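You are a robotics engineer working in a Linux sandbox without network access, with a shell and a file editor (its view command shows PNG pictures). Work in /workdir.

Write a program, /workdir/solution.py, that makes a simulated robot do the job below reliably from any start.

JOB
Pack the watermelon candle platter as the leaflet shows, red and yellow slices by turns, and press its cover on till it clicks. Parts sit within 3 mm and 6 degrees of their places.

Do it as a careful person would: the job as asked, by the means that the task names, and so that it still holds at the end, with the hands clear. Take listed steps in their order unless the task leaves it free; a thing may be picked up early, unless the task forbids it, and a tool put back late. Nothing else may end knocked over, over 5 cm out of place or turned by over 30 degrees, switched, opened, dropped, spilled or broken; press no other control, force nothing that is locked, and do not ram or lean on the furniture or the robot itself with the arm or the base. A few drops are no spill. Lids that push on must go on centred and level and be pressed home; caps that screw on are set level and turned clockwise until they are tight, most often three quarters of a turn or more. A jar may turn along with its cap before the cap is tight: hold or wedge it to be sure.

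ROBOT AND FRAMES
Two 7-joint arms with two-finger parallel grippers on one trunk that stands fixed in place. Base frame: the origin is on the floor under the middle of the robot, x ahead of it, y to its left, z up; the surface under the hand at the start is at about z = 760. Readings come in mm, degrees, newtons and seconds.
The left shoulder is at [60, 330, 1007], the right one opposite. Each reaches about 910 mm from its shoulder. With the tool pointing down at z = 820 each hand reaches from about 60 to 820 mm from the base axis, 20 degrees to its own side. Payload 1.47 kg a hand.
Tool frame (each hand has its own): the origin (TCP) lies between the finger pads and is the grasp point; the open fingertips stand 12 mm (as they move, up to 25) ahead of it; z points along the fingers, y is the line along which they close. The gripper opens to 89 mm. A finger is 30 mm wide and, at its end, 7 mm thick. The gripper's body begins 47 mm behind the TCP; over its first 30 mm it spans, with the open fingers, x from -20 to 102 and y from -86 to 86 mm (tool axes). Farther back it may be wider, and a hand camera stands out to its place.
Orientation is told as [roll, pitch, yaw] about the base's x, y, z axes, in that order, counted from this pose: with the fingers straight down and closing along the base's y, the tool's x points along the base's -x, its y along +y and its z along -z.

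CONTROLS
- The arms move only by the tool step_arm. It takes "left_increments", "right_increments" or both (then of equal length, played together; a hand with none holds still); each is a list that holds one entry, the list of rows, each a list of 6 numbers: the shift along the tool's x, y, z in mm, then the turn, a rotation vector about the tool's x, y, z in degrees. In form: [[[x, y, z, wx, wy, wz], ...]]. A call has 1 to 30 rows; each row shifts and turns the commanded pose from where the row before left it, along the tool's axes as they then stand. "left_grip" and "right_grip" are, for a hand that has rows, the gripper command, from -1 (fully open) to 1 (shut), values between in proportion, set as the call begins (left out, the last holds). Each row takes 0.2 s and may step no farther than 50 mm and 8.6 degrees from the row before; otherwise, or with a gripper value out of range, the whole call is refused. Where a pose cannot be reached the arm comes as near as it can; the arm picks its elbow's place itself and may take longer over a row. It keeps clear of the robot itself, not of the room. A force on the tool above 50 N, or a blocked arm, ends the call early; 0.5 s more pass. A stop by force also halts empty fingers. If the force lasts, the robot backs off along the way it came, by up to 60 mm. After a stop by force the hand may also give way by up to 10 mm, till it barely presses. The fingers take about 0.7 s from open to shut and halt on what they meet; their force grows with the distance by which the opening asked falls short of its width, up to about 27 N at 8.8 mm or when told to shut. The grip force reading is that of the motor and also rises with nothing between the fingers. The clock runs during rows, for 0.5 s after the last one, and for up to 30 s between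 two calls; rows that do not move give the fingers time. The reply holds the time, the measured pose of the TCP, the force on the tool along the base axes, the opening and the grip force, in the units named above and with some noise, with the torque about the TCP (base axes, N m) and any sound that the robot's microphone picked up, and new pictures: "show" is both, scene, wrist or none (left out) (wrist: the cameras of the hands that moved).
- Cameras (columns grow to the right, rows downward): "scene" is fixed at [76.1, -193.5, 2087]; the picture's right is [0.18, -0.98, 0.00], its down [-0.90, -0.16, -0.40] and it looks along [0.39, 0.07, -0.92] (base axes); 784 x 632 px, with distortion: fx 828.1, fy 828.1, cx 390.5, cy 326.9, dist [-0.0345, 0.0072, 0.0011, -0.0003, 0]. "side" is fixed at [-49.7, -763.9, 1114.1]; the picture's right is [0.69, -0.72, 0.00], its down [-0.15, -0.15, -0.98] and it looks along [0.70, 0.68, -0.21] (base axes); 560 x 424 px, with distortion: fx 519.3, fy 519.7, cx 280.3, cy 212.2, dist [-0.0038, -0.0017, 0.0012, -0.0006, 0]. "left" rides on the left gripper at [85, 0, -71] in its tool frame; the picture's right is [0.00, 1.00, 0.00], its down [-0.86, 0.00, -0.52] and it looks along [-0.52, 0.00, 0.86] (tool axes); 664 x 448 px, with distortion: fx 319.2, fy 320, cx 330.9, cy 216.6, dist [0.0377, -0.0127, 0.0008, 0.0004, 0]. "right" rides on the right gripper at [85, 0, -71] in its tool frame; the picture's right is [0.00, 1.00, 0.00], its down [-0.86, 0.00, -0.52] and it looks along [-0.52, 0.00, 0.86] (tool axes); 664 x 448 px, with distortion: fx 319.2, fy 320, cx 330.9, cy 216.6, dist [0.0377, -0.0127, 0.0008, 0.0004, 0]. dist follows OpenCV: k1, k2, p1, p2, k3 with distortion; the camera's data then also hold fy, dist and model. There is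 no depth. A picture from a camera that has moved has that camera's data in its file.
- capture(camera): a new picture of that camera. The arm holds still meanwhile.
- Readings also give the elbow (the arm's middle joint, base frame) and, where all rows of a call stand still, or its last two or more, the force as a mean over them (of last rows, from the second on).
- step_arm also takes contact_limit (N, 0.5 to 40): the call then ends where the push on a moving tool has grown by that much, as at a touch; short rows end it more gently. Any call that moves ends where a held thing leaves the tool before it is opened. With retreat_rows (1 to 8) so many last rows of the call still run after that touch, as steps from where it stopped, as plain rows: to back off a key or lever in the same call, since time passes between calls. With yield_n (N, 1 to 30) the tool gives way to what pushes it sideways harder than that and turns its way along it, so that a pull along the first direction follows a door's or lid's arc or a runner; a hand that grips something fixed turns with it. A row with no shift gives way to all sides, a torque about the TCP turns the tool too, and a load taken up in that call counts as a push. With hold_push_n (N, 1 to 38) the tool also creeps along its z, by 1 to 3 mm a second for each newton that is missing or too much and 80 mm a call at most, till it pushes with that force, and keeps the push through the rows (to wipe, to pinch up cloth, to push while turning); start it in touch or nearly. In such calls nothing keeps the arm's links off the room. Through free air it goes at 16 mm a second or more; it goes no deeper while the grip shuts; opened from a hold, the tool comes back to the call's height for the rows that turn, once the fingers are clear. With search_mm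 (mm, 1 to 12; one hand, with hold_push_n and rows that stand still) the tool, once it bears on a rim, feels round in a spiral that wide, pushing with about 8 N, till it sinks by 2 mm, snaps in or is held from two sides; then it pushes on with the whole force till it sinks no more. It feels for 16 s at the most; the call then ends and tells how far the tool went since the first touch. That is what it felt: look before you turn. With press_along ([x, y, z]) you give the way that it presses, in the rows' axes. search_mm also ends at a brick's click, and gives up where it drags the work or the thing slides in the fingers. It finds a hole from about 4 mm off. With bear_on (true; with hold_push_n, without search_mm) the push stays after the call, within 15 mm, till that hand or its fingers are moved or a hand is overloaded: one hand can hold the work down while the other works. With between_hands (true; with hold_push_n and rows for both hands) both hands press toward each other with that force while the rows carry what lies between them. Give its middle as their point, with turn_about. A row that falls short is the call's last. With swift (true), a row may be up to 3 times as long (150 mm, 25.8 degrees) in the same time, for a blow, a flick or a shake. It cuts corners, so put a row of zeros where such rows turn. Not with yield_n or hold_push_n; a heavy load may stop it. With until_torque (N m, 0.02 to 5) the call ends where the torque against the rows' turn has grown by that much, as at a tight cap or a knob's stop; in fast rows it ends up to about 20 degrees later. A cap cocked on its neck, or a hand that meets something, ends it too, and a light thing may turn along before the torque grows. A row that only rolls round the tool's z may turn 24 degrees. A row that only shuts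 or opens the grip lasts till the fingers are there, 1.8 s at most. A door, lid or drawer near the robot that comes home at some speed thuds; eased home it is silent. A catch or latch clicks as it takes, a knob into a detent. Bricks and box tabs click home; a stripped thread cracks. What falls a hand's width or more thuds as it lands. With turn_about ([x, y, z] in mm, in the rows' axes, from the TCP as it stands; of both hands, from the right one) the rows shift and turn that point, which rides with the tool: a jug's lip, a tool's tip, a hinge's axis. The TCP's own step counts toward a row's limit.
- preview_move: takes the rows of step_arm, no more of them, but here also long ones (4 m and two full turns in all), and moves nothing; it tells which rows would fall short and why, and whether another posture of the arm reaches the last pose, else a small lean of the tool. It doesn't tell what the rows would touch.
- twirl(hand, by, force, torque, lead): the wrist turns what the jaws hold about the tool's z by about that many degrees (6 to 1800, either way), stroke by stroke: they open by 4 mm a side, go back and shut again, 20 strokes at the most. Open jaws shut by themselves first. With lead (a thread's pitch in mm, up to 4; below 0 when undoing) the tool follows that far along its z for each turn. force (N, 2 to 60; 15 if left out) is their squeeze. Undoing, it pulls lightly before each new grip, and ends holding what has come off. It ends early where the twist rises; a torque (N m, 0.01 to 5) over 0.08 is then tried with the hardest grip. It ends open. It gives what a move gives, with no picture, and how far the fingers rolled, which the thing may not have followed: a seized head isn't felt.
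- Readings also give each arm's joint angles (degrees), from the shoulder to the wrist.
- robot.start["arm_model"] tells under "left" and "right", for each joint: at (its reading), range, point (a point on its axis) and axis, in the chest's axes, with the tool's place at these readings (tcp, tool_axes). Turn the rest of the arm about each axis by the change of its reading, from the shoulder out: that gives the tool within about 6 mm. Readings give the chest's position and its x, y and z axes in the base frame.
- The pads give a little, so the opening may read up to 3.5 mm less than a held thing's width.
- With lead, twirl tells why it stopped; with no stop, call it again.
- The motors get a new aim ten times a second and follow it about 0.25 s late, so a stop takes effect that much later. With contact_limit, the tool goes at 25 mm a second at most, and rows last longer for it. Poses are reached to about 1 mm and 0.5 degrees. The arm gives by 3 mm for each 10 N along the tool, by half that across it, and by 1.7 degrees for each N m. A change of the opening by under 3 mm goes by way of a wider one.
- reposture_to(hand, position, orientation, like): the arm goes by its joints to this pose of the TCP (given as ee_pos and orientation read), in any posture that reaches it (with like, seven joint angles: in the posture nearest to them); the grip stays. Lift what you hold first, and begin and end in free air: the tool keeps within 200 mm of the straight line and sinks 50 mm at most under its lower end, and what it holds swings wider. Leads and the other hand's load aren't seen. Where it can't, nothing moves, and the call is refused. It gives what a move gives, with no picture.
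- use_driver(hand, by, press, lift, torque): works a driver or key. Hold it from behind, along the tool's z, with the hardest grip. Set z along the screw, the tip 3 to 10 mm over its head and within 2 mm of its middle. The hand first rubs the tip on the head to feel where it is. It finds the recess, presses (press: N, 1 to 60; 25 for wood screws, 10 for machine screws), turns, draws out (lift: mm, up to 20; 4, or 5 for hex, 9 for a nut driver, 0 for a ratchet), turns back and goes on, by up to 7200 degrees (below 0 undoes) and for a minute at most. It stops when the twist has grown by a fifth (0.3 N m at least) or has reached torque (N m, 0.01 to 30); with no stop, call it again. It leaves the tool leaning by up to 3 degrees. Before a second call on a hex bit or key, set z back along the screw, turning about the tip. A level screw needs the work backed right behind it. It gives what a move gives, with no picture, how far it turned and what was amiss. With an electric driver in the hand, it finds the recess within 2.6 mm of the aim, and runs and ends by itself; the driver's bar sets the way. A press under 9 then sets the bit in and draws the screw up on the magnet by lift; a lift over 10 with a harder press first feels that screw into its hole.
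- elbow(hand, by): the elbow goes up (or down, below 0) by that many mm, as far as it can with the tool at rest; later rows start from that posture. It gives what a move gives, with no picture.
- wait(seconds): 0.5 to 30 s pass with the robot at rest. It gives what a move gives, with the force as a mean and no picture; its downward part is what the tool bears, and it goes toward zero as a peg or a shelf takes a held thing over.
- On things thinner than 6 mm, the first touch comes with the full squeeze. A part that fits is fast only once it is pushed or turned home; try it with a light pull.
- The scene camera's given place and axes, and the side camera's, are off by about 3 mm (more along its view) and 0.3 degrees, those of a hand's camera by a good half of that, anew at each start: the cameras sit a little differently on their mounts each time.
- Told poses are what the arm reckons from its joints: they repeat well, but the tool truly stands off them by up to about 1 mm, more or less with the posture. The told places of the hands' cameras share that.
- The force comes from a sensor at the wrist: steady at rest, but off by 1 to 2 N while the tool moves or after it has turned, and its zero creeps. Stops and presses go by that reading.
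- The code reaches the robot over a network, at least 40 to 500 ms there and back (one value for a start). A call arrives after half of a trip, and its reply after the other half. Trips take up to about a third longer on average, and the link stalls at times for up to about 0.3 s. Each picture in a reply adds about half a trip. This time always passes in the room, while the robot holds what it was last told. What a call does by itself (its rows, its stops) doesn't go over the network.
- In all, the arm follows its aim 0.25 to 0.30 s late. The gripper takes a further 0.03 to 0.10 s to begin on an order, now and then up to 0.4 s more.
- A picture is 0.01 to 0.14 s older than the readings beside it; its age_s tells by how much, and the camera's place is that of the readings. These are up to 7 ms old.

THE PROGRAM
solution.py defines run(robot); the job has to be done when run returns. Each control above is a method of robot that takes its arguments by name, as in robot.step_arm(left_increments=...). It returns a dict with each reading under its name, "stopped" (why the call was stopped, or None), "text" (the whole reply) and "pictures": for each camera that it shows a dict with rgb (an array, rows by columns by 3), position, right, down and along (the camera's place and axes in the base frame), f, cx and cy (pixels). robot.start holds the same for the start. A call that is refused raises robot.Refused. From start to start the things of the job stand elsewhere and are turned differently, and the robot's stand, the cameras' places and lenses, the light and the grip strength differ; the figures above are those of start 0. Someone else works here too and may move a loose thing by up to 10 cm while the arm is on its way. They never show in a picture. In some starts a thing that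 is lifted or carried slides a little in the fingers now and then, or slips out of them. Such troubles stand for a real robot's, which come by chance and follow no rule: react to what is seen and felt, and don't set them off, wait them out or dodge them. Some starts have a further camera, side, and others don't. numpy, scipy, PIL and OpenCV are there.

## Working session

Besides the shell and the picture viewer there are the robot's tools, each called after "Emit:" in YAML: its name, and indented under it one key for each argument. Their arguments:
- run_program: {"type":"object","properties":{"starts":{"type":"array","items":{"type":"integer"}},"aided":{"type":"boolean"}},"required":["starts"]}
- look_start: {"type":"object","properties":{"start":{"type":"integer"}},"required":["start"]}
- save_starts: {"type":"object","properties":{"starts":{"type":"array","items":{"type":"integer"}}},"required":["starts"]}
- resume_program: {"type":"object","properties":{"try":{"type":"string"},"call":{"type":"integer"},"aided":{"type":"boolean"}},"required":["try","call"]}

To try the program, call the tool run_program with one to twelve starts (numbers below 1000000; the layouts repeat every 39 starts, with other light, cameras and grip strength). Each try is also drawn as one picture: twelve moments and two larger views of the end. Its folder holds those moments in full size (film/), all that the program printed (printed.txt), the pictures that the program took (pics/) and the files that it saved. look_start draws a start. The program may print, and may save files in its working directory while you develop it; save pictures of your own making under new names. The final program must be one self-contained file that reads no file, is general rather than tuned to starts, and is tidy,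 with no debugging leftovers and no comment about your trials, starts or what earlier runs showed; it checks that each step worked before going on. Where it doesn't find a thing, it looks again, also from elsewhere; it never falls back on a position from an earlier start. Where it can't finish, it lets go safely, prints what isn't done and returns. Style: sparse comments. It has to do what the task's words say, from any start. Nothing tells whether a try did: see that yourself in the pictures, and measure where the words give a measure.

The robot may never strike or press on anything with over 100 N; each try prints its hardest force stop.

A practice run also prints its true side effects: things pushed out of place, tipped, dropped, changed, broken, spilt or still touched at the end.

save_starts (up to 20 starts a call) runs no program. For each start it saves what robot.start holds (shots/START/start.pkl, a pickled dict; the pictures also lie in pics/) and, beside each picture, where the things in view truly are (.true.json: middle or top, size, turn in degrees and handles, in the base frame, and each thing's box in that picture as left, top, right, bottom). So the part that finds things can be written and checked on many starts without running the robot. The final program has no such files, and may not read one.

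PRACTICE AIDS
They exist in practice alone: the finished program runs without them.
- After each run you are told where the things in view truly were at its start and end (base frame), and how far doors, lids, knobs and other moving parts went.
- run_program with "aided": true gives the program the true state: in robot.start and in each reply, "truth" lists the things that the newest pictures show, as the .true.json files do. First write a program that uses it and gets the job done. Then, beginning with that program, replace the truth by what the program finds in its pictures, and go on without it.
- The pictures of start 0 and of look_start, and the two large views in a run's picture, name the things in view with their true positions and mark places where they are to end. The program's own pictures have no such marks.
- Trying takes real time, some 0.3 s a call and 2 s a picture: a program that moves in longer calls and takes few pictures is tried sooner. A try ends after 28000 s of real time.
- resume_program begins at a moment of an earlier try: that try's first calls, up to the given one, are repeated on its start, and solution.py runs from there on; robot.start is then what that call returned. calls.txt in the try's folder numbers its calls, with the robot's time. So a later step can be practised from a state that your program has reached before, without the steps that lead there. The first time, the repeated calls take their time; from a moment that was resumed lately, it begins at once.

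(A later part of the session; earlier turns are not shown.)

```bash
cd /workdir && ls && wc -l src/* && cat src/p1.py
```

```text
base0.py
ed.py
lib0.py
old
pics
runs
shots
solution.py
src
start0
t2.py
tv.py
v
vis0.py
588 src/p1.py
"""Packs the watermelon candle platter: red slices, yellow slices, white candle, cover.

Lengths are in mm and angles in degrees; poses are 4 x 4 matrices in the base frame.
"""
import itertools

import cv2
import numpy as np
from scipy.spatial.transform import Rotation

X, Y, Z = np.eye(3)
TABLE = 760.0
BOARD = 9.0
WORK_AREA = (200.0, 900.0, -600.0, 650.0)
PLATTER_FLOOR = 14.0
BAY_RADIUS = 46.0
FULL_OPENING = 89.0
CAMERA_PLACE = np.array([85.0, 0.0, -71.0])
CAMERA_AXES = Rotation.from_matrix([[0, -0.8557, -0.5174], [1, 0, 0], [0, -0.5174, 0.8557]]).as_matrix()
RED, YELLOW, GREEN, LIGHT, BRASS, ANY = range(6)
COLOUR_AXES = np.array([[1, -1, 0], [0.5, 0.5, -1], [-1, 1, 0], [0.5, 0.5, 0], [0, 0.5, -1], [0, 0, 0]])


# Geometry

def unit(v):
    return v / np.maximum(np.linalg.norm(v, axis=-1, keepdims=True), 1e-9)


def wrap(angle, period=360.0):
    return (angle + period / 2) % period - period / 2


def turn(vector):
    return cv2.Rodrigues(np.radians(np.asarray(vector, float)))[0]


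def turn_vector(axes):
    return Rotation.from_matrix(axes).as_rotvec(degrees=True)


def angle_between(a, b):
    return float(np.degrees(np.arccos(np.clip(unit(a) @ unit(b), -1, 1))))


def swing(a, b):
    """The least rotation that takes direction a to direction b."""
    return turn(unit(np.cross(a, b)) * angle_between(a, b))


def frame(place=(0, 0, 0), axes=np.eye(3)):
    pose = np.eye(4)
    pose[:3, :3], pose[:3, 3] = axes, place
    return pose


def inverse(pose):
    return frame(-pose[:3, 3] @ pose[:3, :3], pose[:3, :3].T)


def shifted(pose, shift):
    return frame(pose[:3, 3] + shift, pose[:3, :3])


def turned(pose, axes, about=None):
    about = pose[:3, 3] if about is None else about
    return frame(about + axes @ (pose[:3, 3] - about), axes @ pose[:3, :3])


def apply(pose, points):
    return points @ pose[:3, :3].T + pose[:3, 3]


def tilt(pose):
    return angle_between(pose[:3, 2], Z)


def apart(a, b):
    return float(np.linalg.norm(a[:2, 3] - b[:2, 3]))


def radial(angles):
    angles = np.radians(angles)
    return np.stack([np.cos(angles), np.sin(angles), np.zeros_like(angles)], -1)


class Prism:
    """A convex upright prism over an anticlockwise polygon."""

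    def __init__(self, polygon, low, high):
        sides = unit(np.cross(np.roll(polygon, -1, 0) - polygon, Z))
        self.normals = np.vstack([sides, Z, -Z])
        self.offsets = np.r_[(sides * polygon).sum(1), high, -low]
        self.corners = np.vstack([polygon + low * Z, polygon + high * Z])

    def distance(self, points):
        return (points @ self.normals.T - self.offsets).max(-1)

    def hides(self, eye, points, margin=1.0):
        room = self.offsets + margin - self.normals @ eye
        speed = (points - eye) @ self.normals.T
        at = room / np.where(abs(speed) < 1e-9, 1e-9, speed)
        return np.where(speed < 0, at, 0).max(1) < np.minimum(np.where(speed < 0, 1, at).min(1), 1)


def drum(radius, low, high):
    return Prism(radius * radial(np.arange(0, 360, 15.0)), low, high)


def block(x, y, z):
    (x0, x1), (y0, y1) = sorted(x), sorted(y)
    return Prism(np.array([[x0, y0, 0], [x1, y0, 0], [x1, y1, 0], [x0, y1, 0]], float), *z)


def tip_length(opening):
    """How far the fingertips stand ahead of the TCP."""
    return float(np.interp(opening, [2, 26, 36, 44, 56, 70, 89], [24.9, 25.2, 24.6, 23.8, 22.0, 18.8, 12.3]))


def finger_solids(opening):
    half, tip = opening / 2, tip_length(opening)
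    solids = []
    for side in (-1, 1):
        solids.append(block((-15, 15), (side * half, side * (half + 9)), (tip - 42, tip)))
        solids.append(block((-15, 19), (side * (half + 2), side * (half + 22)), (tip - 75, tip - 33)))
    return solids


# Outlines: one row per edge point, holding place, tangent, direction to the coloured side, colour

def edge(points, tangents, inward, colour):
    columns = [np.broadcast_to(part, points.shape) for part in (points, tangents, inward)]
    return np.hstack(columns + [np.full((len(points), 1), float(colour))])


def moved_outline(pose, outline):
    axes = pose[:3, :3].T
    return np.hstack([apply(pose, outline[:, :3]), outline[:, 3:6] @ axes, outline[:, 6:9] @ axes, outline[:, 9:]])


def circle_edge(radius, height, count, colour=ANY, inward=-1):
    out = radial(np.arange(count) * 360.0 / count)
    return edge(radius * out + height * Z, np.cross(Z, out), inward * out, colour)


def drum_outline(eye, radius, low, high, creases=True):
    rows = []
    for height, cap_seen in ((high, eye[2] > high), (low, eye[2] < low)):
        ring = circle_edge(radius, height, 36)
        rows.append(ring if cap_seen and creases else ring[(ring[:, :2] @ eye[:2] > radius ** 2) != cap_seen])
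    distance = np.hypot(*eye[:2])
    if distance > 1.5 * radius:
        heading, spread = np.degrees([np.arctan2(eye[1], eye[0]), np.arccos(radius / distance)])
        for out in radial(np.array([heading - spread, heading + spread])):
            rows.append(edge(radius * out + np.arange(low + 3, high - 1, 4.0)[:, None] * Z, Z, -out, ANY))
    return np.vstack(rows)


class Part:
    """A thing of known shape, with the pose at which it was last seen."""
    solids = ()

    def __init__(self):
        self.pose = None
        self.score = 0.0

    def at(self, pose, score=0.0):
        twin = object.__new__(type(self))
        twin.__dict__.update(self.__dict__, pose=pose, score=score)
        return twin

    def bodies(self):
        return [(inverse(self.pose), solid) for solid in self.solids]

    def key_outline(self, eye):
        return self.outline(eye)


class Slice(Part):
    """Origin in the middle, x from the flat inner face to the rind, z towards the wick."""
    INNER, FLESH, PITH, RIND, INSET, HALF = 24.0, 58.9, 62.8, 67.9, 2.27, 16.0
    SEEDS = np.array([[3.8, 16.1, 16], [3.8, -16.1, 16], [-5.1, 11, 16], [-5.1, -11, 16],
                      [-12.7, 0, 16], [7.3, 0, 16]])
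    RESTS = [turn(v) for v in ([0, 0, 0], [0, 90, 0], [0, -90, 0])] + [swing(radial(a), -Z) for a in (120.0, -120.0)]
    width = 44.0
    foot = -HALF

    def __init__(self, colour):
        super().__init__()
        self.colour = colour
        self.name = "red slice" if colour == RED else "yellow slice"
        apex = -BAY_RADIUS * X
        corner = self.INNER * np.tan(np.pi / 6) - self.INSET / np.cos(np.pi / 6)

        def span(radius):
            return 30 - np.degrees(np.arcsin(self.INSET / radius))

        rows, faces = [], []

        def add(points, tangent, inward, paint, face, other=None):
            rows.append(edge(points + apex, tangent, inward, paint))
            pair = (face, np.zeros(3) if other is None else other)
            faces.append(np.stack([np.broadcast_to(f, points.shape) for f in pair], 1))

        out = radial(np.linspace(-25, 25, 14))
        for up in (Z, -Z):
            level = self.HALF * up
            add(self.RIND * out + level, np.cross(Z, out), -out - up, GREEN, up, out)
            add(self.PITH * out + level, np.cross(Z, out), out, GREEN, up)
            add(self.FLESH * out + level, np.cross(Z, out), -out, colour, up)
            add(self.INNER * X + np.linspace(-9, 9, 7)[:, None] * Y + level, Y, X - up, colour, up, -X)
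        heights = np.linspace(-12, 12, 5)[:, None] * Z
        for side in (1, -1):
            along, face = radial(30.0 * side), radial(120.0 * side)
            for up in (Z, -Z):
                line = np.linspace(29, 56, 10)[:, None] * along - self.INSET * face
                add(line + self.HALF * up, along, -face - up, colour, up, face)
            add(self.INNER * X + side * corner * Y + heights, Z, X - face, colour, face, -X)
            add(self.RIND * radial(side * span(self.RIND)) + heights, Z, -along - face, GREEN, face, along)
            add(self.PITH * radial(side * span(self.PITH)) + heights, Z, along, GREEN, face)
            add(self.FLESH * radial(side * span(self.FLESH)) + heights, Z, -along, colour, face)
        self.edges, self.faces = np.vstack(rows), np.vstack(faces)
        arc = self.RIND * radial(np.linspace(-1, 1, 7) * span(self.RIND))
        polygon = np.vstack([arc, [self.INNER, corner, 0], [self.INNER, -corner, 0]])
        self.solids = [Prism(polygon + apex, -self.HALF, self.HALF)]

    def outline(self, eye):
        facing = np.einsum("nfk,nk->nf", self.faces, eye - self.edges[:, :3]) > 0
        return self.edges[facing[:, 0] != facing[:, 1]]


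class Candle(Part):
    """Origin in the middle, z towards the wick."""
    name = "white candle"
    RADIUS, HALF = 18.0, 27.0
    solids = [drum(RADIUS, -HALF, HALF)]
    width = 2 * RADIUS
    foot = -HALF

    def outline(self, eye):
        return drum_outline(eye, self.RADIUS, -self.HALF + 0.5, self.HALF)

    def key_outline(self, eye):
        return drum_outline(eye, self.RADIUS, -self.HALF + 0.5, self.HALF, creases=False)


class Cover(Part):
    """Origin on top of the knob."""
    name = "cover"
    KNOB, ROOF = 13.85, -20.2
    width = 2 * KNOB
    foot = -88.7
    solids = [drum(KNOB, ROOF, 0), drum(80, foot, ROOF)]

    def key_outline(self, eye):
        return drum_outline(eye, self.KNOB, -11.3, 0, creases=False)

    def outline(self, eye):
        hem = circle_edge(79.3, self.foot + 0.3, 90)
        return np.vstack([self.key_outline(eye), circle_edge(78.3, self.ROOF, 90),
                          hem[hem[:, :2] @ eye[:2] > 85 ** 2]])


class Platter(Part):
    """Origin under the middle, x through a bay. Packed parts are kept with poses in this frame."""
    name = "platter"
    solids = [drum(85.5, 0, PLATTER_FLOOR), drum(76.5, 0, 24)]

    def __init__(self):
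        super().__init__()
        self.packed = {}

    def contents(self):
        return [part.at(self.pose @ part.pose) for part in self.packed.values()]

    def outline(self, eye):
        rows = [circle_edge(20.25, 22.1, 42, LIGHT, 1), circle_edge(22.5, 22.1, 42, LIGHT),
                circle_edge(70.7, 24.9, 40), circle_edge(73.9, 24.9, 40), circle_edge(84.8, 13.2, 40)]
        profile = np.array([[1.25, 15], [1.25, 19], [0, 24.1], [-1.25, 19], [-1.25, 15]])
        for along in radial(np.arange(30, 360, 60.0)):
            across = np.cross(Z, along)
            bearing = (profile[:, 0] - eye @ across) / (eye[2] - profile[:, 1])
            for (aside, height), inward in ((profile[bearing.argmin()], across), (profile[bearing.argmax()], -across)):
                line = np.linspace(30, 62, 10)[:, None] * along + aside * across + height * Z
                rows.append(edge(line, along, inward, BRASS))
        owners = [None] * len(rows) + list(self.packed.values())
        rows += [moved_outline(p.pose, p.outline(apply(inverse(p.pose), eye))) for p in self.packed.values()]
        for part in self.packed.values():
            (back, solid), = part.bodies()
            rows = [r if owner is part else r[~solid.hides(apply(back, eye), apply(back, r[:, :3]))]
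                    for r, owner in zip(rows, owners)]
        return np.vstack(rows)


# Seeing

def ramp(value, low, high):
    return np.clip((value - low) / (high - low), 0, 1)


def lookup(image, pixels):
    flat = np.clip(pixels.reshape(-1, 2), -9, 9999).astype(np.float32)
    padded = np.zeros((len(flat) // 256 + 1, 256, 2), np.float32)
    padded.reshape(-1, 2)[:len(flat)] = flat
    values = cv2.remap(image, padded, None, cv2.INTER_LINEAR, borderMode=cv2.BORDER_REPLICATE)
    return values.reshape(padded.size // 2, -1)[:len(flat)].reshape(pixels.shape[:-1] + image.shape[2:])


class View:
    """A picture, its camera's pose, and the solids known to stand in its way."""

    def __init__(self, picture, pose, blockers=()):
        self.eye, self.axes = pose[:3, 3], pose[:3, :3]
        self.focal = np.array([picture["f"], picture.get("fy", picture["f"])])
        self.centre = np.array([picture["cx"], picture["cy"]])
        self.dist = picture.get("dist", np.zeros(5))
        self.blockers = list(blockers)
        rgb = cv2.GaussianBlur(np.asarray(picture["rgb"], np.float32), (0, 0), 0.6)
        self.size = np.array(rgb.shape[1::-1])
        self.rgb = rgb
        r, g, b = cv2.split(np.log(rgb + 10))
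        self.rg, self.gb, self.light = r - g, g - b, g
        self.paints = np.dstack([ramp(self.rg - self.gb, 0.25, 0.75),
                                 ramp(self.gb - self.rg, 0.12, 0.65) * ramp(self.rg, -0.15, -0.03),
                                 ramp(self.gb - self.rg, 0.15, 0.7) * ramp(-self.rg, 0.03, 0.15),
                                 g, self.gb - self.rg / 2 - b / 2])

    def project(self, points):
        local = (points - self.eye) @ self.axes
        depth = np.maximum(local[..., 2], 1.0)
        x, y = local[..., 0] / depth, local[..., 1] / depth
        k1, k2, p1, p2, k3 = self.dist
        rr = np.minimum(x * x + y * y, 3.0)
        gain = 1 + rr * (k1 + rr * (k2 + rr * k3))
        return np.stack([x * gain + 2 * p1 * x * y + p2 * (rr + 2 * x * x),
                         y * gain + p1 * (rr + 2 * y * y) + 2 * p2 * x * y], -1) * self.focal + self.centre

    def scale(self, point):
        return self.focal[0] / max((point - self.eye) @ self.axes[:, 2], 30.0)

    def framed(self, points):
        pixels = self.project(points)
        return ((pixels > 3) & (pixels < self.size - 4)).all(-1) & ((points - self.eye) @ self.axes[:, 2] > 20)

    def shows(self, points, others=()):
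        free = self.framed(points)
        for back, solid in self.blockers + [body for part in others for body in part.bodies()]:
            free &= ~solid.hides(apply(back, self.eye), apply(back, points))
        return free

    def edges(self, outline, pose, others=()):
        """The visible edge points of an outline, their outward normals in the picture and their colours."""
        rows = moved_outline(pose, outline(apply(inverse(pose), self.eye)))
        rows = rows[self.shows(rows[:, :3], others)]
        points = rows[:, :3]
        at, ahead, inside = self.project(np.stack([points, points + 0.1 * rows[:, 3:6], points + 0.1 * rows[:, 6:9]]))
        normals = unit((ahead - at)[:, ::-1] * [1, -1])
        normals[((inside - at) * normals).sum(1) > 0] *= -1
        return points, normals, rows[:, 9].astype(int)

    def contrast(self, pixels, step, colours):
        """How much each edge point (last axis but one) looks like its edge, 0 to 1, and the raw colour step."""
        both = np.stack([pixels - step, pixels + step])
        inner, outer = lookup(self.rgb, both)
        change = inner - outer
        jump = np.where(colours == ANY, np.linalg.norm(change, axis=-1), (change * COLOUR_AXES[colours]).sum(-1))
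        jump = np.maximum(jump, 0)
        inner, outer = lookup(self.paints, both)
        fall = np.maximum((inner - outer)[..., np.arange(len(colours)), np.minimum(colours, BRASS)], 0)
        fall = np.where(colours >= LIGHT, fall / (fall + 0.2), fall)
        return np.where(colours == ANY, jump / (jump + 25), fall), jump

    def match(self, pixels, normals, colours, window):
        """The offset along each normal to the likeliest edge, and how sure that edge is."""
        offsets = np.linspace(-window, window, 2 * int(np.clip(3 * window, 6, 16)) + 1)
        tangents = normals[:, ::-1] * [1, -1]
        probes = pixels + offsets[:, None, None] * normals + np.array([-1.2, 0, 1.2])[:, None, None, None] * tangents
        likeness, jump = (v.mean(0) for v in self.contrast(probes, max(0.9, window / 8) * normals, colours))
        response = jump * ramp(likeness, 0, 0.15) if window < 2.5 else likeness
        best = (response * (1 - 0.3 * (offsets[:, None] / window) ** 2)).argmax(0)
        inner = np.clip(best, 1, len(offsets) - 2)
        column = np.arange(len(best))
        a, b, c = (response[inner + k, column] for k in (-1, 0, 1))
        fine = np.clip(0.5 * (a - c) / np.minimum(a - 2 * b + c, -1e-6), -1, 1)
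        sure = ramp(likeness[inner, column], 0.08, 0.35) * (best == inner)
        return offsets[inner] + fine * (offsets[1] - offsets[0]), sure

    def from_above(self, image, height, cell=3.0):
        x0, x1, y0, y1 = WORK_AREA
        x, y = np.meshgrid(np.arange(x0, x1, cell), np.arange(y0, y1, cell), indexing="ij")
        places = np.stack([x, y, np.full_like(x, height)], -1)
        return places, lookup(image, self.project(places)), self.framed(places)

    def spots(self, image, height, radius, least, count, near=None):
        """Places where a disc of this radius stands out from its surroundings, the clearest first."""
        places, plan, framed = self.from_above(image.astype(np.float32), height)
        outer = radius + max(9.0, radius / 4)
        steps = np.arange(-(outer // 3), outer // 3 + 1) * 3.0
        distance = np.hypot(*np.meshgrid(steps, steps))
        disc, ring = distance <= radius, (distance > radius) & (distance <= outer)
        kernel = disc / disc.sum() - ring / ring.sum()
        response = cv2.filter2D(plan, -1, kernel) * framed
        if near is not None:
            response *= np.linalg.norm(places[..., :2] - near[:2], axis=-1) < 170
        found = []
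        while len(found) < count and response.max() > least:
            found.append(places[np.unravel_index(response.argmax(), response.shape)])
            response[np.linalg.norm(places - found[-1], axis=-1) < max(30.0, radius / 2)] = 0
        return found


def search(view, part, poses, reach, step, others=(), plane=(X, Y)):
    """Slides each pose over a plane to where the part's outline fits best; gives them best first."""
    steps = np.arange(-round(reach / step), round(reach / step) + 1) * step
    shifts = np.array(list(itertools.product(steps, steps))) @ np.array(plane)
    ranked = []
    for pose in poses:
        points, normals, colours = view.edges(part.key_outline, pose, others)
        if len(points) >= 12:
            gap = max(1.0, 0.7 * step * view.scale(pose[:3, 3]))
            fits = view.contrast(view.project(points + shifts[:, None]), gap * normals, colours)[0].sum(1)
            ranked.append((fits.max() / (len(points) + 10), shifted(pose, shifts[fits.argmax()])))
    return [pose for _, pose in sorted(ranked, key=lambda entry: -entry[0])]


def refine(view, part, pose, spread, reach, others=(), prior=None, axes=np.eye(3), share=0.7):
    """Fits the outline to the picture and scores the fit.

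    spread: the likely shift and turn from the prior, in the given axes.
    share: how much of the outline has to be in sight for a full score.
    """
    prior = pose if prior is None else prior
    stiffness = 1 / np.square(spread)
    first = max(reach * view.scale(pose[:3, 3]), 2.0)
    for window in np.r_[first, np.geomspace(first, 2.0, 2 + int(2 * np.log2(first / 2))), 1.6, 1.6]:
        points, normals, colours = view.edges(part.outline, pose, others)
        if len(points) < 12:
            return part.at(pose)
        pixels = view.project(points)
        offsets, sure = view.match(pixels, normals, colours, window)
        slopes = 10 * ((view.project(points + 0.1 * axes.T[:, None]) - pixels) * normals).sum(-1).T
        jacobian = np.hstack([slopes, np.radians(np.cross((points - pose[:3, 3]) @ axes, slopes))])
        drift = np.r_[(pose[:3, 3] - prior[:3, 3]) @ axes, turn_vector(pose[:3, :3] @ prior[:3, :3].T) @ axes]
        step = np.zeros(6)
        for tolerance in window * np.array([1.0, 0.5, 0.3, 0.25]):
            weights = sure / (1 + ((offsets - jacobian @ step) / tolerance) ** 2) ** 2 / (0.4 * window) ** 2
            weighted = jacobian.T * weights
            step = np.linalg.solve(weighted @ jacobian + np.diag(stiffness), weighted @ offsets - stiffness * drift)
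        pose = turned(shifted(pose, axes @ step[:3]), turn(axes @ step[3:]))
    points, normals, colours = view.edges(part.key_outline, pose, others)
    if len(points) < 12:
        return part.at(pose)
    offsets, sure = view.match(view.project(points), normals, colours, 2.4)
    expected = max(len(points), share * len(part.key_outline(apply(inverse(pose), view.eye))))
    return part.at(pose, float((sure * ramp(abs(offsets), 1.6, 0.8)).sum() / expected))


def best_of(parts, least):
    best = max(parts, key=lambda part: part.score, default=None)
    return best if best is not None and best.score >= least else None


def seeds_show(view, piece):
    seeds = apply(piece.pose, Slice.SEEDS)
    seen = view.shows(seeds)
    if not seen.any():
        return 0.0
    around = seeds[seen] + (3.5 * radial(np.arange(0, 360, 45.0)) @ piece.pose[:3, :3].T)[:, None]
    middle = lookup(view.rgb, view.project(seeds[seen]))[:, 0]
    return float(np.median(1 - middle / np.median(lookup(view.rgb, view.project(around))[..., 0] + 1, 0)))


def fit_slice(view, kind, spot, others=()):
    spread = [50, 50, 8, 15, 15, 50]
    found = []
    for rest in Slice.RESTS:
        height = TABLE + 5 - (kind.solids[0].corners @ rest[2]).min()
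        place = view.eye + (spot - view.eye) * (view.eye[2] - height - 8) / (view.eye[2] - spot[2]) - 8 * Z
        poses = [frame(place, turn(yaw * Z) @ rest) for yaw in range(0, 360, 15)]
        poses = search(view, kind, poses, 21, 3.5, others)[:3]
        found += [refine(view, kind, pose, spread, 6, others) for pose in poses[:2]]
        if not best_of(found, 0.85):
            leans = [turn(18 * axis) for axis in radial(np.arange(0, 360, 45.0))]
            poses = search(view, kind, [turned(p, lean) for p in poses for lean in leans], 9, 3, others)
            found += [refine(view, kind, pose, spread, 5, others) for pose in poses[:3]]
        if best_of(found, 0.75):
            break
    piece = best_of(found, 0.62)
    if piece and view.scale(spot) > 1.0:
        flipped = piece.at(piece.pose @ frame(axes=turn(180 * X)), piece.score)
        near, far = (piece, flipped) if piece.pose[:3, 2] @ (view.eye - spot) > 0 else (flipped, piece)
        piece = near if seeds_show(view, near) > 0.15 else far
    return piece


def find_slices(view, kind, near=None, others=()):
    found = []
    for spot in view.spots(view.paints[..., kind.colour], TABLE + 32, 18, 0.2, 7, near):
        known = list(others) + found
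        if view.shows((spot + 25 * unit(spot - view.eye))[None], known)[0]:
            piece = fit_slice(view, kind, spot, known)
            if piece and all(np.linalg.norm((piece.pose - p.pose)[:3, 3]) > 22 for p in known):
                found.append(piece)
    return found


def tint(view, part):
    """The median log colour ratios over a part's outline, drawn in towards its middle."""
    pixels = view.project(view.edges(part.key_outline, part.pose)[0])
    pixels = np.vstack([pixels.mean(0) + k * (pixels - pixels.mean(0)) for k in (0.3, 0.6)])
    return [float(np.median(lookup(image, pixels))) for image in (view.rg, view.gb, view.light)]


def find_candle(view, near=None, others=()):
    kind = Candle()
    usual = float(np.median(view.light))
    pale = ramp(np.hypot(view.rg, view.gb - 0.04), 0.14, 0.07) * ramp(view.light - usual, -0.3, 0.5)
    found = []
    for spot in view.spots(pale, TABLE + 40, 20, 0.12, 6, near):
        standing = [frame([*spot[:2], TABLE + Candle.HALF + z]) for z in (0, BOARD)]
        lying = [frame([*spot[:2], TABLE + Candle.RADIUS + 4], turn(yaw * Z) @ turn(90 * Y))
                 for yaw in range(0, 180, 15)]
        for pose in search(view, kind, standing, 24, 2, others):
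            found.append(refine(view, kind, pose, [50, 50, 5, 2, 2, 0.01], 3, others))
        for pose in search(view, kind, lying, 24, 3, others)[:2]:
            found.append(refine(view, kind, pose, [5, 50, 50, 30, 4, 0.01], 4, others, axes=pose[:3, :3]))

    def is_wax(part):
        rg, gb, light = tint(view, part)
        return np.hypot(rg, gb - 0.05) < 0.1 and light > usual - 0.1

    return best_of([part for part in found if part.score > 0.6 and is_wax(part)], 0.6)


def find_cover(view, near=None):
    kind = Cover()
    tan = np.clip(view.gb, -0.1, 0.3) * (1 - view.paints[..., :LIGHT].max(-1))
    found = []
    for spot in view.spots(tan, TABLE + BOARD - Cover.foot, 14, 0.05, 6, near):
        for pose in search(view, kind, [frame(spot - z * Z) for z in (0, BOARD)], 15, 1.5):
            found.append(refine(view, kind, pose, [50, 50, 3, 1.5, 1.5, 0.01], 2))

    def is_wood(part):
        rg, gb, _ = tint(view, part)
        return 0.08 < rg < 0.45 and 0.15 < gb < 0.6 and gb > rg - 0.04

    return best_of([part for part in found if part.score > 0.55 and is_wood(part)], 0.55)


def track_platter(view, platter, others=(), reach=4.0):
    poses = search(view, platter, [platter.pose], reach, 1.0, others)
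    spread = [20, 20, 0.5, 0.1, 0.1, 10]
    level = frame([*platter.pose[:2, 3], TABLE], swing(platter.pose[:3, 2], Z) @ platter.pose[:3, :3])
    return best_of([refine(view, platter, pose, spread, 1.5, others, level, share=0.4) for pose in poses], 0.4)


def find_platter(view, platter, near=None, others=()):
    dark = np.maximum(ramp(float(np.median(view.light)) - view.light, 0, 0.5) * ramp(view.rg, 0.03, 0.15),
                      view.paints[..., :LIGHT].max(-1))
    found = []
    for spot in view.spots(dark, TABLE + 20, 84, 0.15, 3, near):
        start = np.eye(3) if platter.pose is None else platter.pose[:3, :3]
        yaws = range(-60, 60, 6) if platter.packed else range(-30, 30, 4)
        poses = [frame([*spot[:2], TABLE], turn(yaw * Z) @ start) for yaw in yaws]
        for pose in search(view, platter, poses, 20, 2, others)[:2]:
            poses = search(view, platter, [turned(pose, turn(yaw * Z)) for yaw in (-3, -1.5, 0, 1.5, 3)], 2, 1, others)
            found += [track_platter(view, platter.at(pose), others, 2.0) for pose in poses[:1]]
    return best_of([part for part in found if part], 0.4)


def camera_offset(picture, opening):
    """Where a hand's camera really sits against its drawing, judged by the open fingers, and the fit's score."""
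    half = opening / 2
    lines = [((14, 2.5, 11.78), (14, 5.5, 11.78), -Z, 8), ((-10, 0, 10.62), (10, 0, 10.62), Y, 12),
             ((-14.45, 0, -18), (-14.45, 0, 6), Y, 14), ((15, 7.71, 8), (15, 7.71, -1), -Y, 8),
             ((15, 8.58, -8), (15, 8.58, -22), -Y, 10)]
    rows = []
    for mirror in (np.array([1, 1, 1]), np.array([1, -1, 1])):
        for a, b, inward, count in lines:
            points = (np.linspace(a, b, count) + half * Y) * mirror
            rows.append(edge(points, unit(points[1] - points[0]), -inward * mirror, LIGHT))
    fingers = Part()
    fingers.outline = lambda eye: np.vstack(rows)
    view = View(picture, frame(CAMERA_PLACE, CAMERA_AXES))
    poses = [frame(depth * CAMERA_AXES[:, 2]) for depth in np.arange(-9, 9.1, 1.5)]
    pose = search(view, fingers, poses, 6, 0.5, plane=CAMERA_AXES.T[:2])[0]
    fit = refine(view, fingers, pose, [9, 9, 9, 0.001, 0.001, 0.001], 1.0)
    return -fit.pose[:3, 3], fit.score
```

```bash
cd /workdir && cat solution.py && cat tv.py && cat lib0.py ed.py && ls runs runs/006_start21
```

```text
import numpy as np, cv2, pickle
from scipy.spatial.transform import Rotation as Rot
R0=np.diag([-1.,1,-1])
def RR(o): return Rot.from_euler('xyz',o,degrees=True).as_matrix()@R0
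class B:
    def __init__(s,robot):
        s.r=robot; s.st=robot.start; s.log=[]
        s.cmd={h:s.pose(h) for h in('left','right')}
    def pose(s,h): return np.array(s.st[h+'_ee_pos'],float),RR(s.st[h+'_orientation'])
    def rows(s,h,p,R,step=45,ang=8):
        p0,Ra=s.cmd[h]
        rv=Rot.from_matrix(Ra.T@R).as_rotvec()
        n=int(max(1,np.ceil(np.linalg.norm(p-p0)/step),np.ceil(np.degrees(np.linalg.norm(rv))/ang)))
        out=[]
        for i in range(n):
            Ri=Ra@Rot.from_rotvec(rv*i/n).as_matrix()
            out.append([*(Ri.T@(p-p0)/n),*np.degrees(rv/n)])
        return [[float(x) for x in r] for r in out]
    def go(s,h,p,R=None,grip=None,step=45,ang=8,**kw):
        p=np.array(p,float); R=s.cmd[h][1] if R is None else R
        rows=s.rows(h,p,R,step,ang)
        for i in range(0,len(rows),30):
            a={h+'_increments':[rows[i:i+30]]}
            if grip is not None: a[h+'_grip']=float(grip)
            s.st=s.r.step_arm(**a,**kw)
            if s.st['stopped']: break
        s.cmd[h]=(p,R)
        e=s.pose(h)[0]-p
        print(h,np.round(p,1),'err',np.round(e,1),s.st[h+'_orientation'],'F',s.st[h+'_force'],'w',s.st[h+'_width'],s.st[h+'_finger_force'],'q',s.st[h+'_joint angles'],s.st['time'])
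        if s.st['stopped'] or np.linalg.norm(e)>4: s.cmd[h]=s.pose(h)
        x=[l for l in s.st['text'].split('\n') if not l.startswith(('left_','right_','chest','time','left joints','right joints'))]
        if x: print('   ',x)
        return s.st
    def cap(s,c,tag=''):
        r=s.r.capture(camera=c); s.log.append((tag,c,r)); pickle.dump(s.log,open('caps.pkl','wb')); return r
import sys
def truth(b):
    return b.cap('scene')['truth']
def run(robot):
    sys.stdout=open('log.txt','w',buffering=1)
    b=B(robot);h='left'
    b.go('right',[300,-450,1050],RR([0,0,-150]))
    b.go(h,[400,300,1000],RR([0,0,90]));b.go(h,[400,300,1000],RR([0,0,160]))
    P=np.array([442,-8.5]);cur=160
    def turn(p,yaw,t):
        nonlocal cur
        p0=b.cmd[h][0];p=np.array(p)
        if abs(yaw-cur)>170: b.go(h,(p0+p)/2,RR([0,t,(yaw+cur)/2]))
        b.go(h,p,RR([0,t,yaw]));cur=yaw
    def fine(p):
        for i in range(2):
            b.go(h,b.cmd[h][0]+np.array(p)-b.pose(h)[0])
    for k,near,t,d in ((0,(450,231),0,16),(2,(569,190),30,16),(4,(324,314),0,16),(1,(541,292),0,15),(3,(440,315),30,11)):
        T=min([x for x in truth(b) if 'slice candle' in x['name'] and 'board' not in x['name']],key=lambda x:np.hypot(*(np.array(x['centre'][:2])-near)))
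        print('PICK',T)
        c=np.array(T['centre']);tip=23.8*np.cos(np.radians(t))+15*np.sin(np.radians(t))
        a=1+60*k
        fl=min((90,-90),key=lambda f:max(abs((T['yaw']+f+10)%360-180),abs((a+f+40)%360-180)))
        y0=(T['yaw']+fl+10)%360-10;y1=(a+fl+40)%360-40
        turn([*c[:2],880],y0,t);b.go(h,[*c[:2],840],grip=1-2*60/89)
        b.go(h,[*c[:2],c[2]+16-d+tip],step=5,contact_limit=6);fine([*c[:2],c[2]+16-d+tip])
        b.go(h,b.cmd[h][0],grip=1-2*34/89);b.cap(h,'grip')
        b.go(h,[*c[:2],865],step=20);b.cap(h,'lift')
        q=P+46.7*np.array([np.cos(np.radians(a)),np.sin(np.radians(a))])
        turn([*q,865],y1,t);z=804-d+tip
        b.go(h,[*q,z+38]);fine([*q,z+38]);b.cap(h,'hover')
        b.go(h,b.cmd[h][0]-[0,0,41],step=3,contact_limit=4);print('END z',b.pose(h)[0][2]-z);b.cap(h,'down')
        b.go(h,b.cmd[h][0],grip=1-2*53/89);b.go(h,[*q,880],step=20)
        print([x for x in b.cap(h,'after')['truth'] if np.hypot(*(np.array(x['centre'][:2])-P))<80])
    b.go(h,[300,450,1050])
    h='right';cur=-150
    W=[x for x in truth(b) if 'white' in x['name']][0]['centre']
    turn([*W[:2],900],-150,0);b.go(h,[*W[:2],823-17+24.6],grip=1-2*56/89,step=5,contact_limit=6);b.go(h,b.cmd[h][0],grip=1-2*26/89)
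    b.go(h,[*W[:2],885]);b.cap(h,'lift');b.go(h,[*P,885]);b.go(h,[*P,870]);fine([*P,870]);b.cap(h,'hover')
    b.go(h,b.cmd[h][0]-[0,0,41],step=3,contact_limit=4);b.go(h,b.cmd[h][0],grip=1-2*50/89);b.go(h,[*P,920]);b.cap(h,'after')
    C=[x for x in truth(b) if 'clear' in x['name']][0]['centre']
    b.go(h,[*C[:2],920]);b.go(h,[*C[:2],839+25.2],step=5,contact_limit=6);b.go(h,b.cmd[h][0],grip=1);b.st=robot.wait(seconds=1)
    b.go(h,[*C[:2],940],step=20);b.cap(h,'lift');b.go(h,[*P,940],step=30);b.go(h,[*P,905]);fine([*P,905]);b.cap(h,'hover')
    b.go(h,b.cmd[h][0]-[0,0,41],step=2,contact_limit=4);b.cap(h,'down');b.cap('side')
    for i in range(14):
        b.go(h,b.cmd[h][0]-[0,0,1.5])
        if b.st[h+'_force'][2]>38: break
    print(b.cap('side')['truth'])
    b.go(h,b.pose(h)[0]);b.go(h,b.cmd[h][0],grip=0);b.go(h,[*P,950]);b.cap(h,'after')
import sys,time,pickle
sys.path.insert(0,'src')
from lib0 import load,sheet
from p1 import *
np.set_printoptions(precision=2,suppress=True,linewidth=170)
def mkview(d,cn):
    p=d['pictures'][cn];A=Rotation.from_matrix(np.array([p['right'],p['down'],p['along']]).T).as_matrix()
    if cn in('scene','side'):return View(p,frame(p['position'],A))
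    off,sc=camera_offset(p,d[cn+'_width']);tool=frame(d[cn+'_ee_pos'],A@CAMERA_AXES.T)
    if sc<.8:print('calib',cn,off@CAMERA_AXES,sc)
    return View(p,tool@frame(CAMERA_PLACE+off,CAMERA_AXES),[(inverse(tool),s) for s in finger_solids(d[cn+'_width'])])
NM={'red slice':'red slice candle','yellow slice':'yellow slice candle','white candle':'round white candle','cover':'clear platter cover','platter':'round gift platter'}
def err(p,th):
    c=apply(p.pose,np.array([0,0,{'cover':-44.3,'platter':12}.get(p.name,0)]))
    L=[t for t in th if t['name']==NM[p.name]]
    if not L:return np.full(5,999.)
    t=min(L,key=lambda t:np.linalg.norm(c-t['centre']))
    y=np.degrees(np.arctan2(p.pose[1,0],p.pose[0,0]))
    dy=wrap(y-t.get('yaw',0),60 if p.name=='platter' else 360) if p.name not in('cover','white candle') else 0
    return np.r_[c-t['centre'],dy,tilt(p.pose)-t['tilt']]
def draw(v,parts,f=1.5):
    im=cv2.resize(v.rgb.astype(np.uint8),None,fx=f,fy=f,interpolation=cv2.INTER_CUBIC)
    for p in parts:
        if p is None:continue
        P=v.edges(p.outline,p.pose)[0]
        for u in v.project(P):cv2.circle(im,tuple((((u+.5)*f-.5)*8).astype(int)),8,(0,255,255),-1,cv2.LINE_AA,3)
        cv2.putText(im,'%.2f'%p.score,tuple((v.project(p.pose[:3,3])*f).astype(int)),0,.5,(0,0,255),2)
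    return im
if __name__=='__main__':
    for s in eval(sys.argv[1]):
        d,th=load(s)
        for cn in sys.argv[2].split(','):
            t0=time.time();v=mkview(d,cn);T=[];F=[]
            for f in (lambda:find_slices(v,Slice(RED))+find_slices(v,Slice(YELLOW)),lambda:[find_candle(v)],lambda:[find_cover(v)],lambda:[find_platter(v,Platter())]):
                F+=[p for p in f() if p];T.append(time.time()-t0);t0=time.time()
            o=''
            for p in F:
                e=err(p,th);bad=np.hypot(*e[:2])>12 or abs(e[3])>8 or abs(e[4])>12
                o+=' %s%d'%(p.name[0],p.score*100)+(str(e.round().astype(int)) if bad else '')
            print(s,cn[:2],'%.1f'%sum(T),o)
import pickle, json, glob, numpy as np, cv2
def load(s):
    d=pickle.load(open(f'/workdir/shots/{s}/start.pkl','rb'))
    th=[]
    for f in glob.glob(f'/workdir/shots/{s}/pics/*.true.json'):
        for t in json.load(open(f))['things']:
            if not any(u['name']==t['name'] and u['centre']==t['centre'] for u in th): th.append(t)
    return d,th
def sheet(ims,cols,name):
    h=max(i.shape[0] for i in ims); w=max(i.shape[1] for i in ims)
    rows=(len(ims)+cols-1)//cols
    S=np.zeros((rows*h,cols*w,3),np.uint8)
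    for k,i in enumerate(ims):
        S[k//cols*h:k//cols*h+i.shape[0],k%cols*w:k%cols*w+i.shape[1]]=i
    cv2.imwrite(name,S[...,::-1])
def sub(path,*pairs):
    s=open(path).read()
    for a,b in zip(pairs[::2],pairs[1::2]):
        assert s.count(a)==1,(s.count(a),a)
        s=s.replace(a,b)
    open(path,'w').write(s)
def between(path,a,b,new):
    s=open(path).read();i=s.index(a);j=s.index(b,i+1) if b else len(s)
    open(path,'w').write(s[:i]+new+s[j:])
runs:
003_start0
004_start21
005_start21
006_start21

runs/006_start21:
calls.txt
caps.pkl
film
film.png
log.txt
pics
printed.txt
solution.py
```

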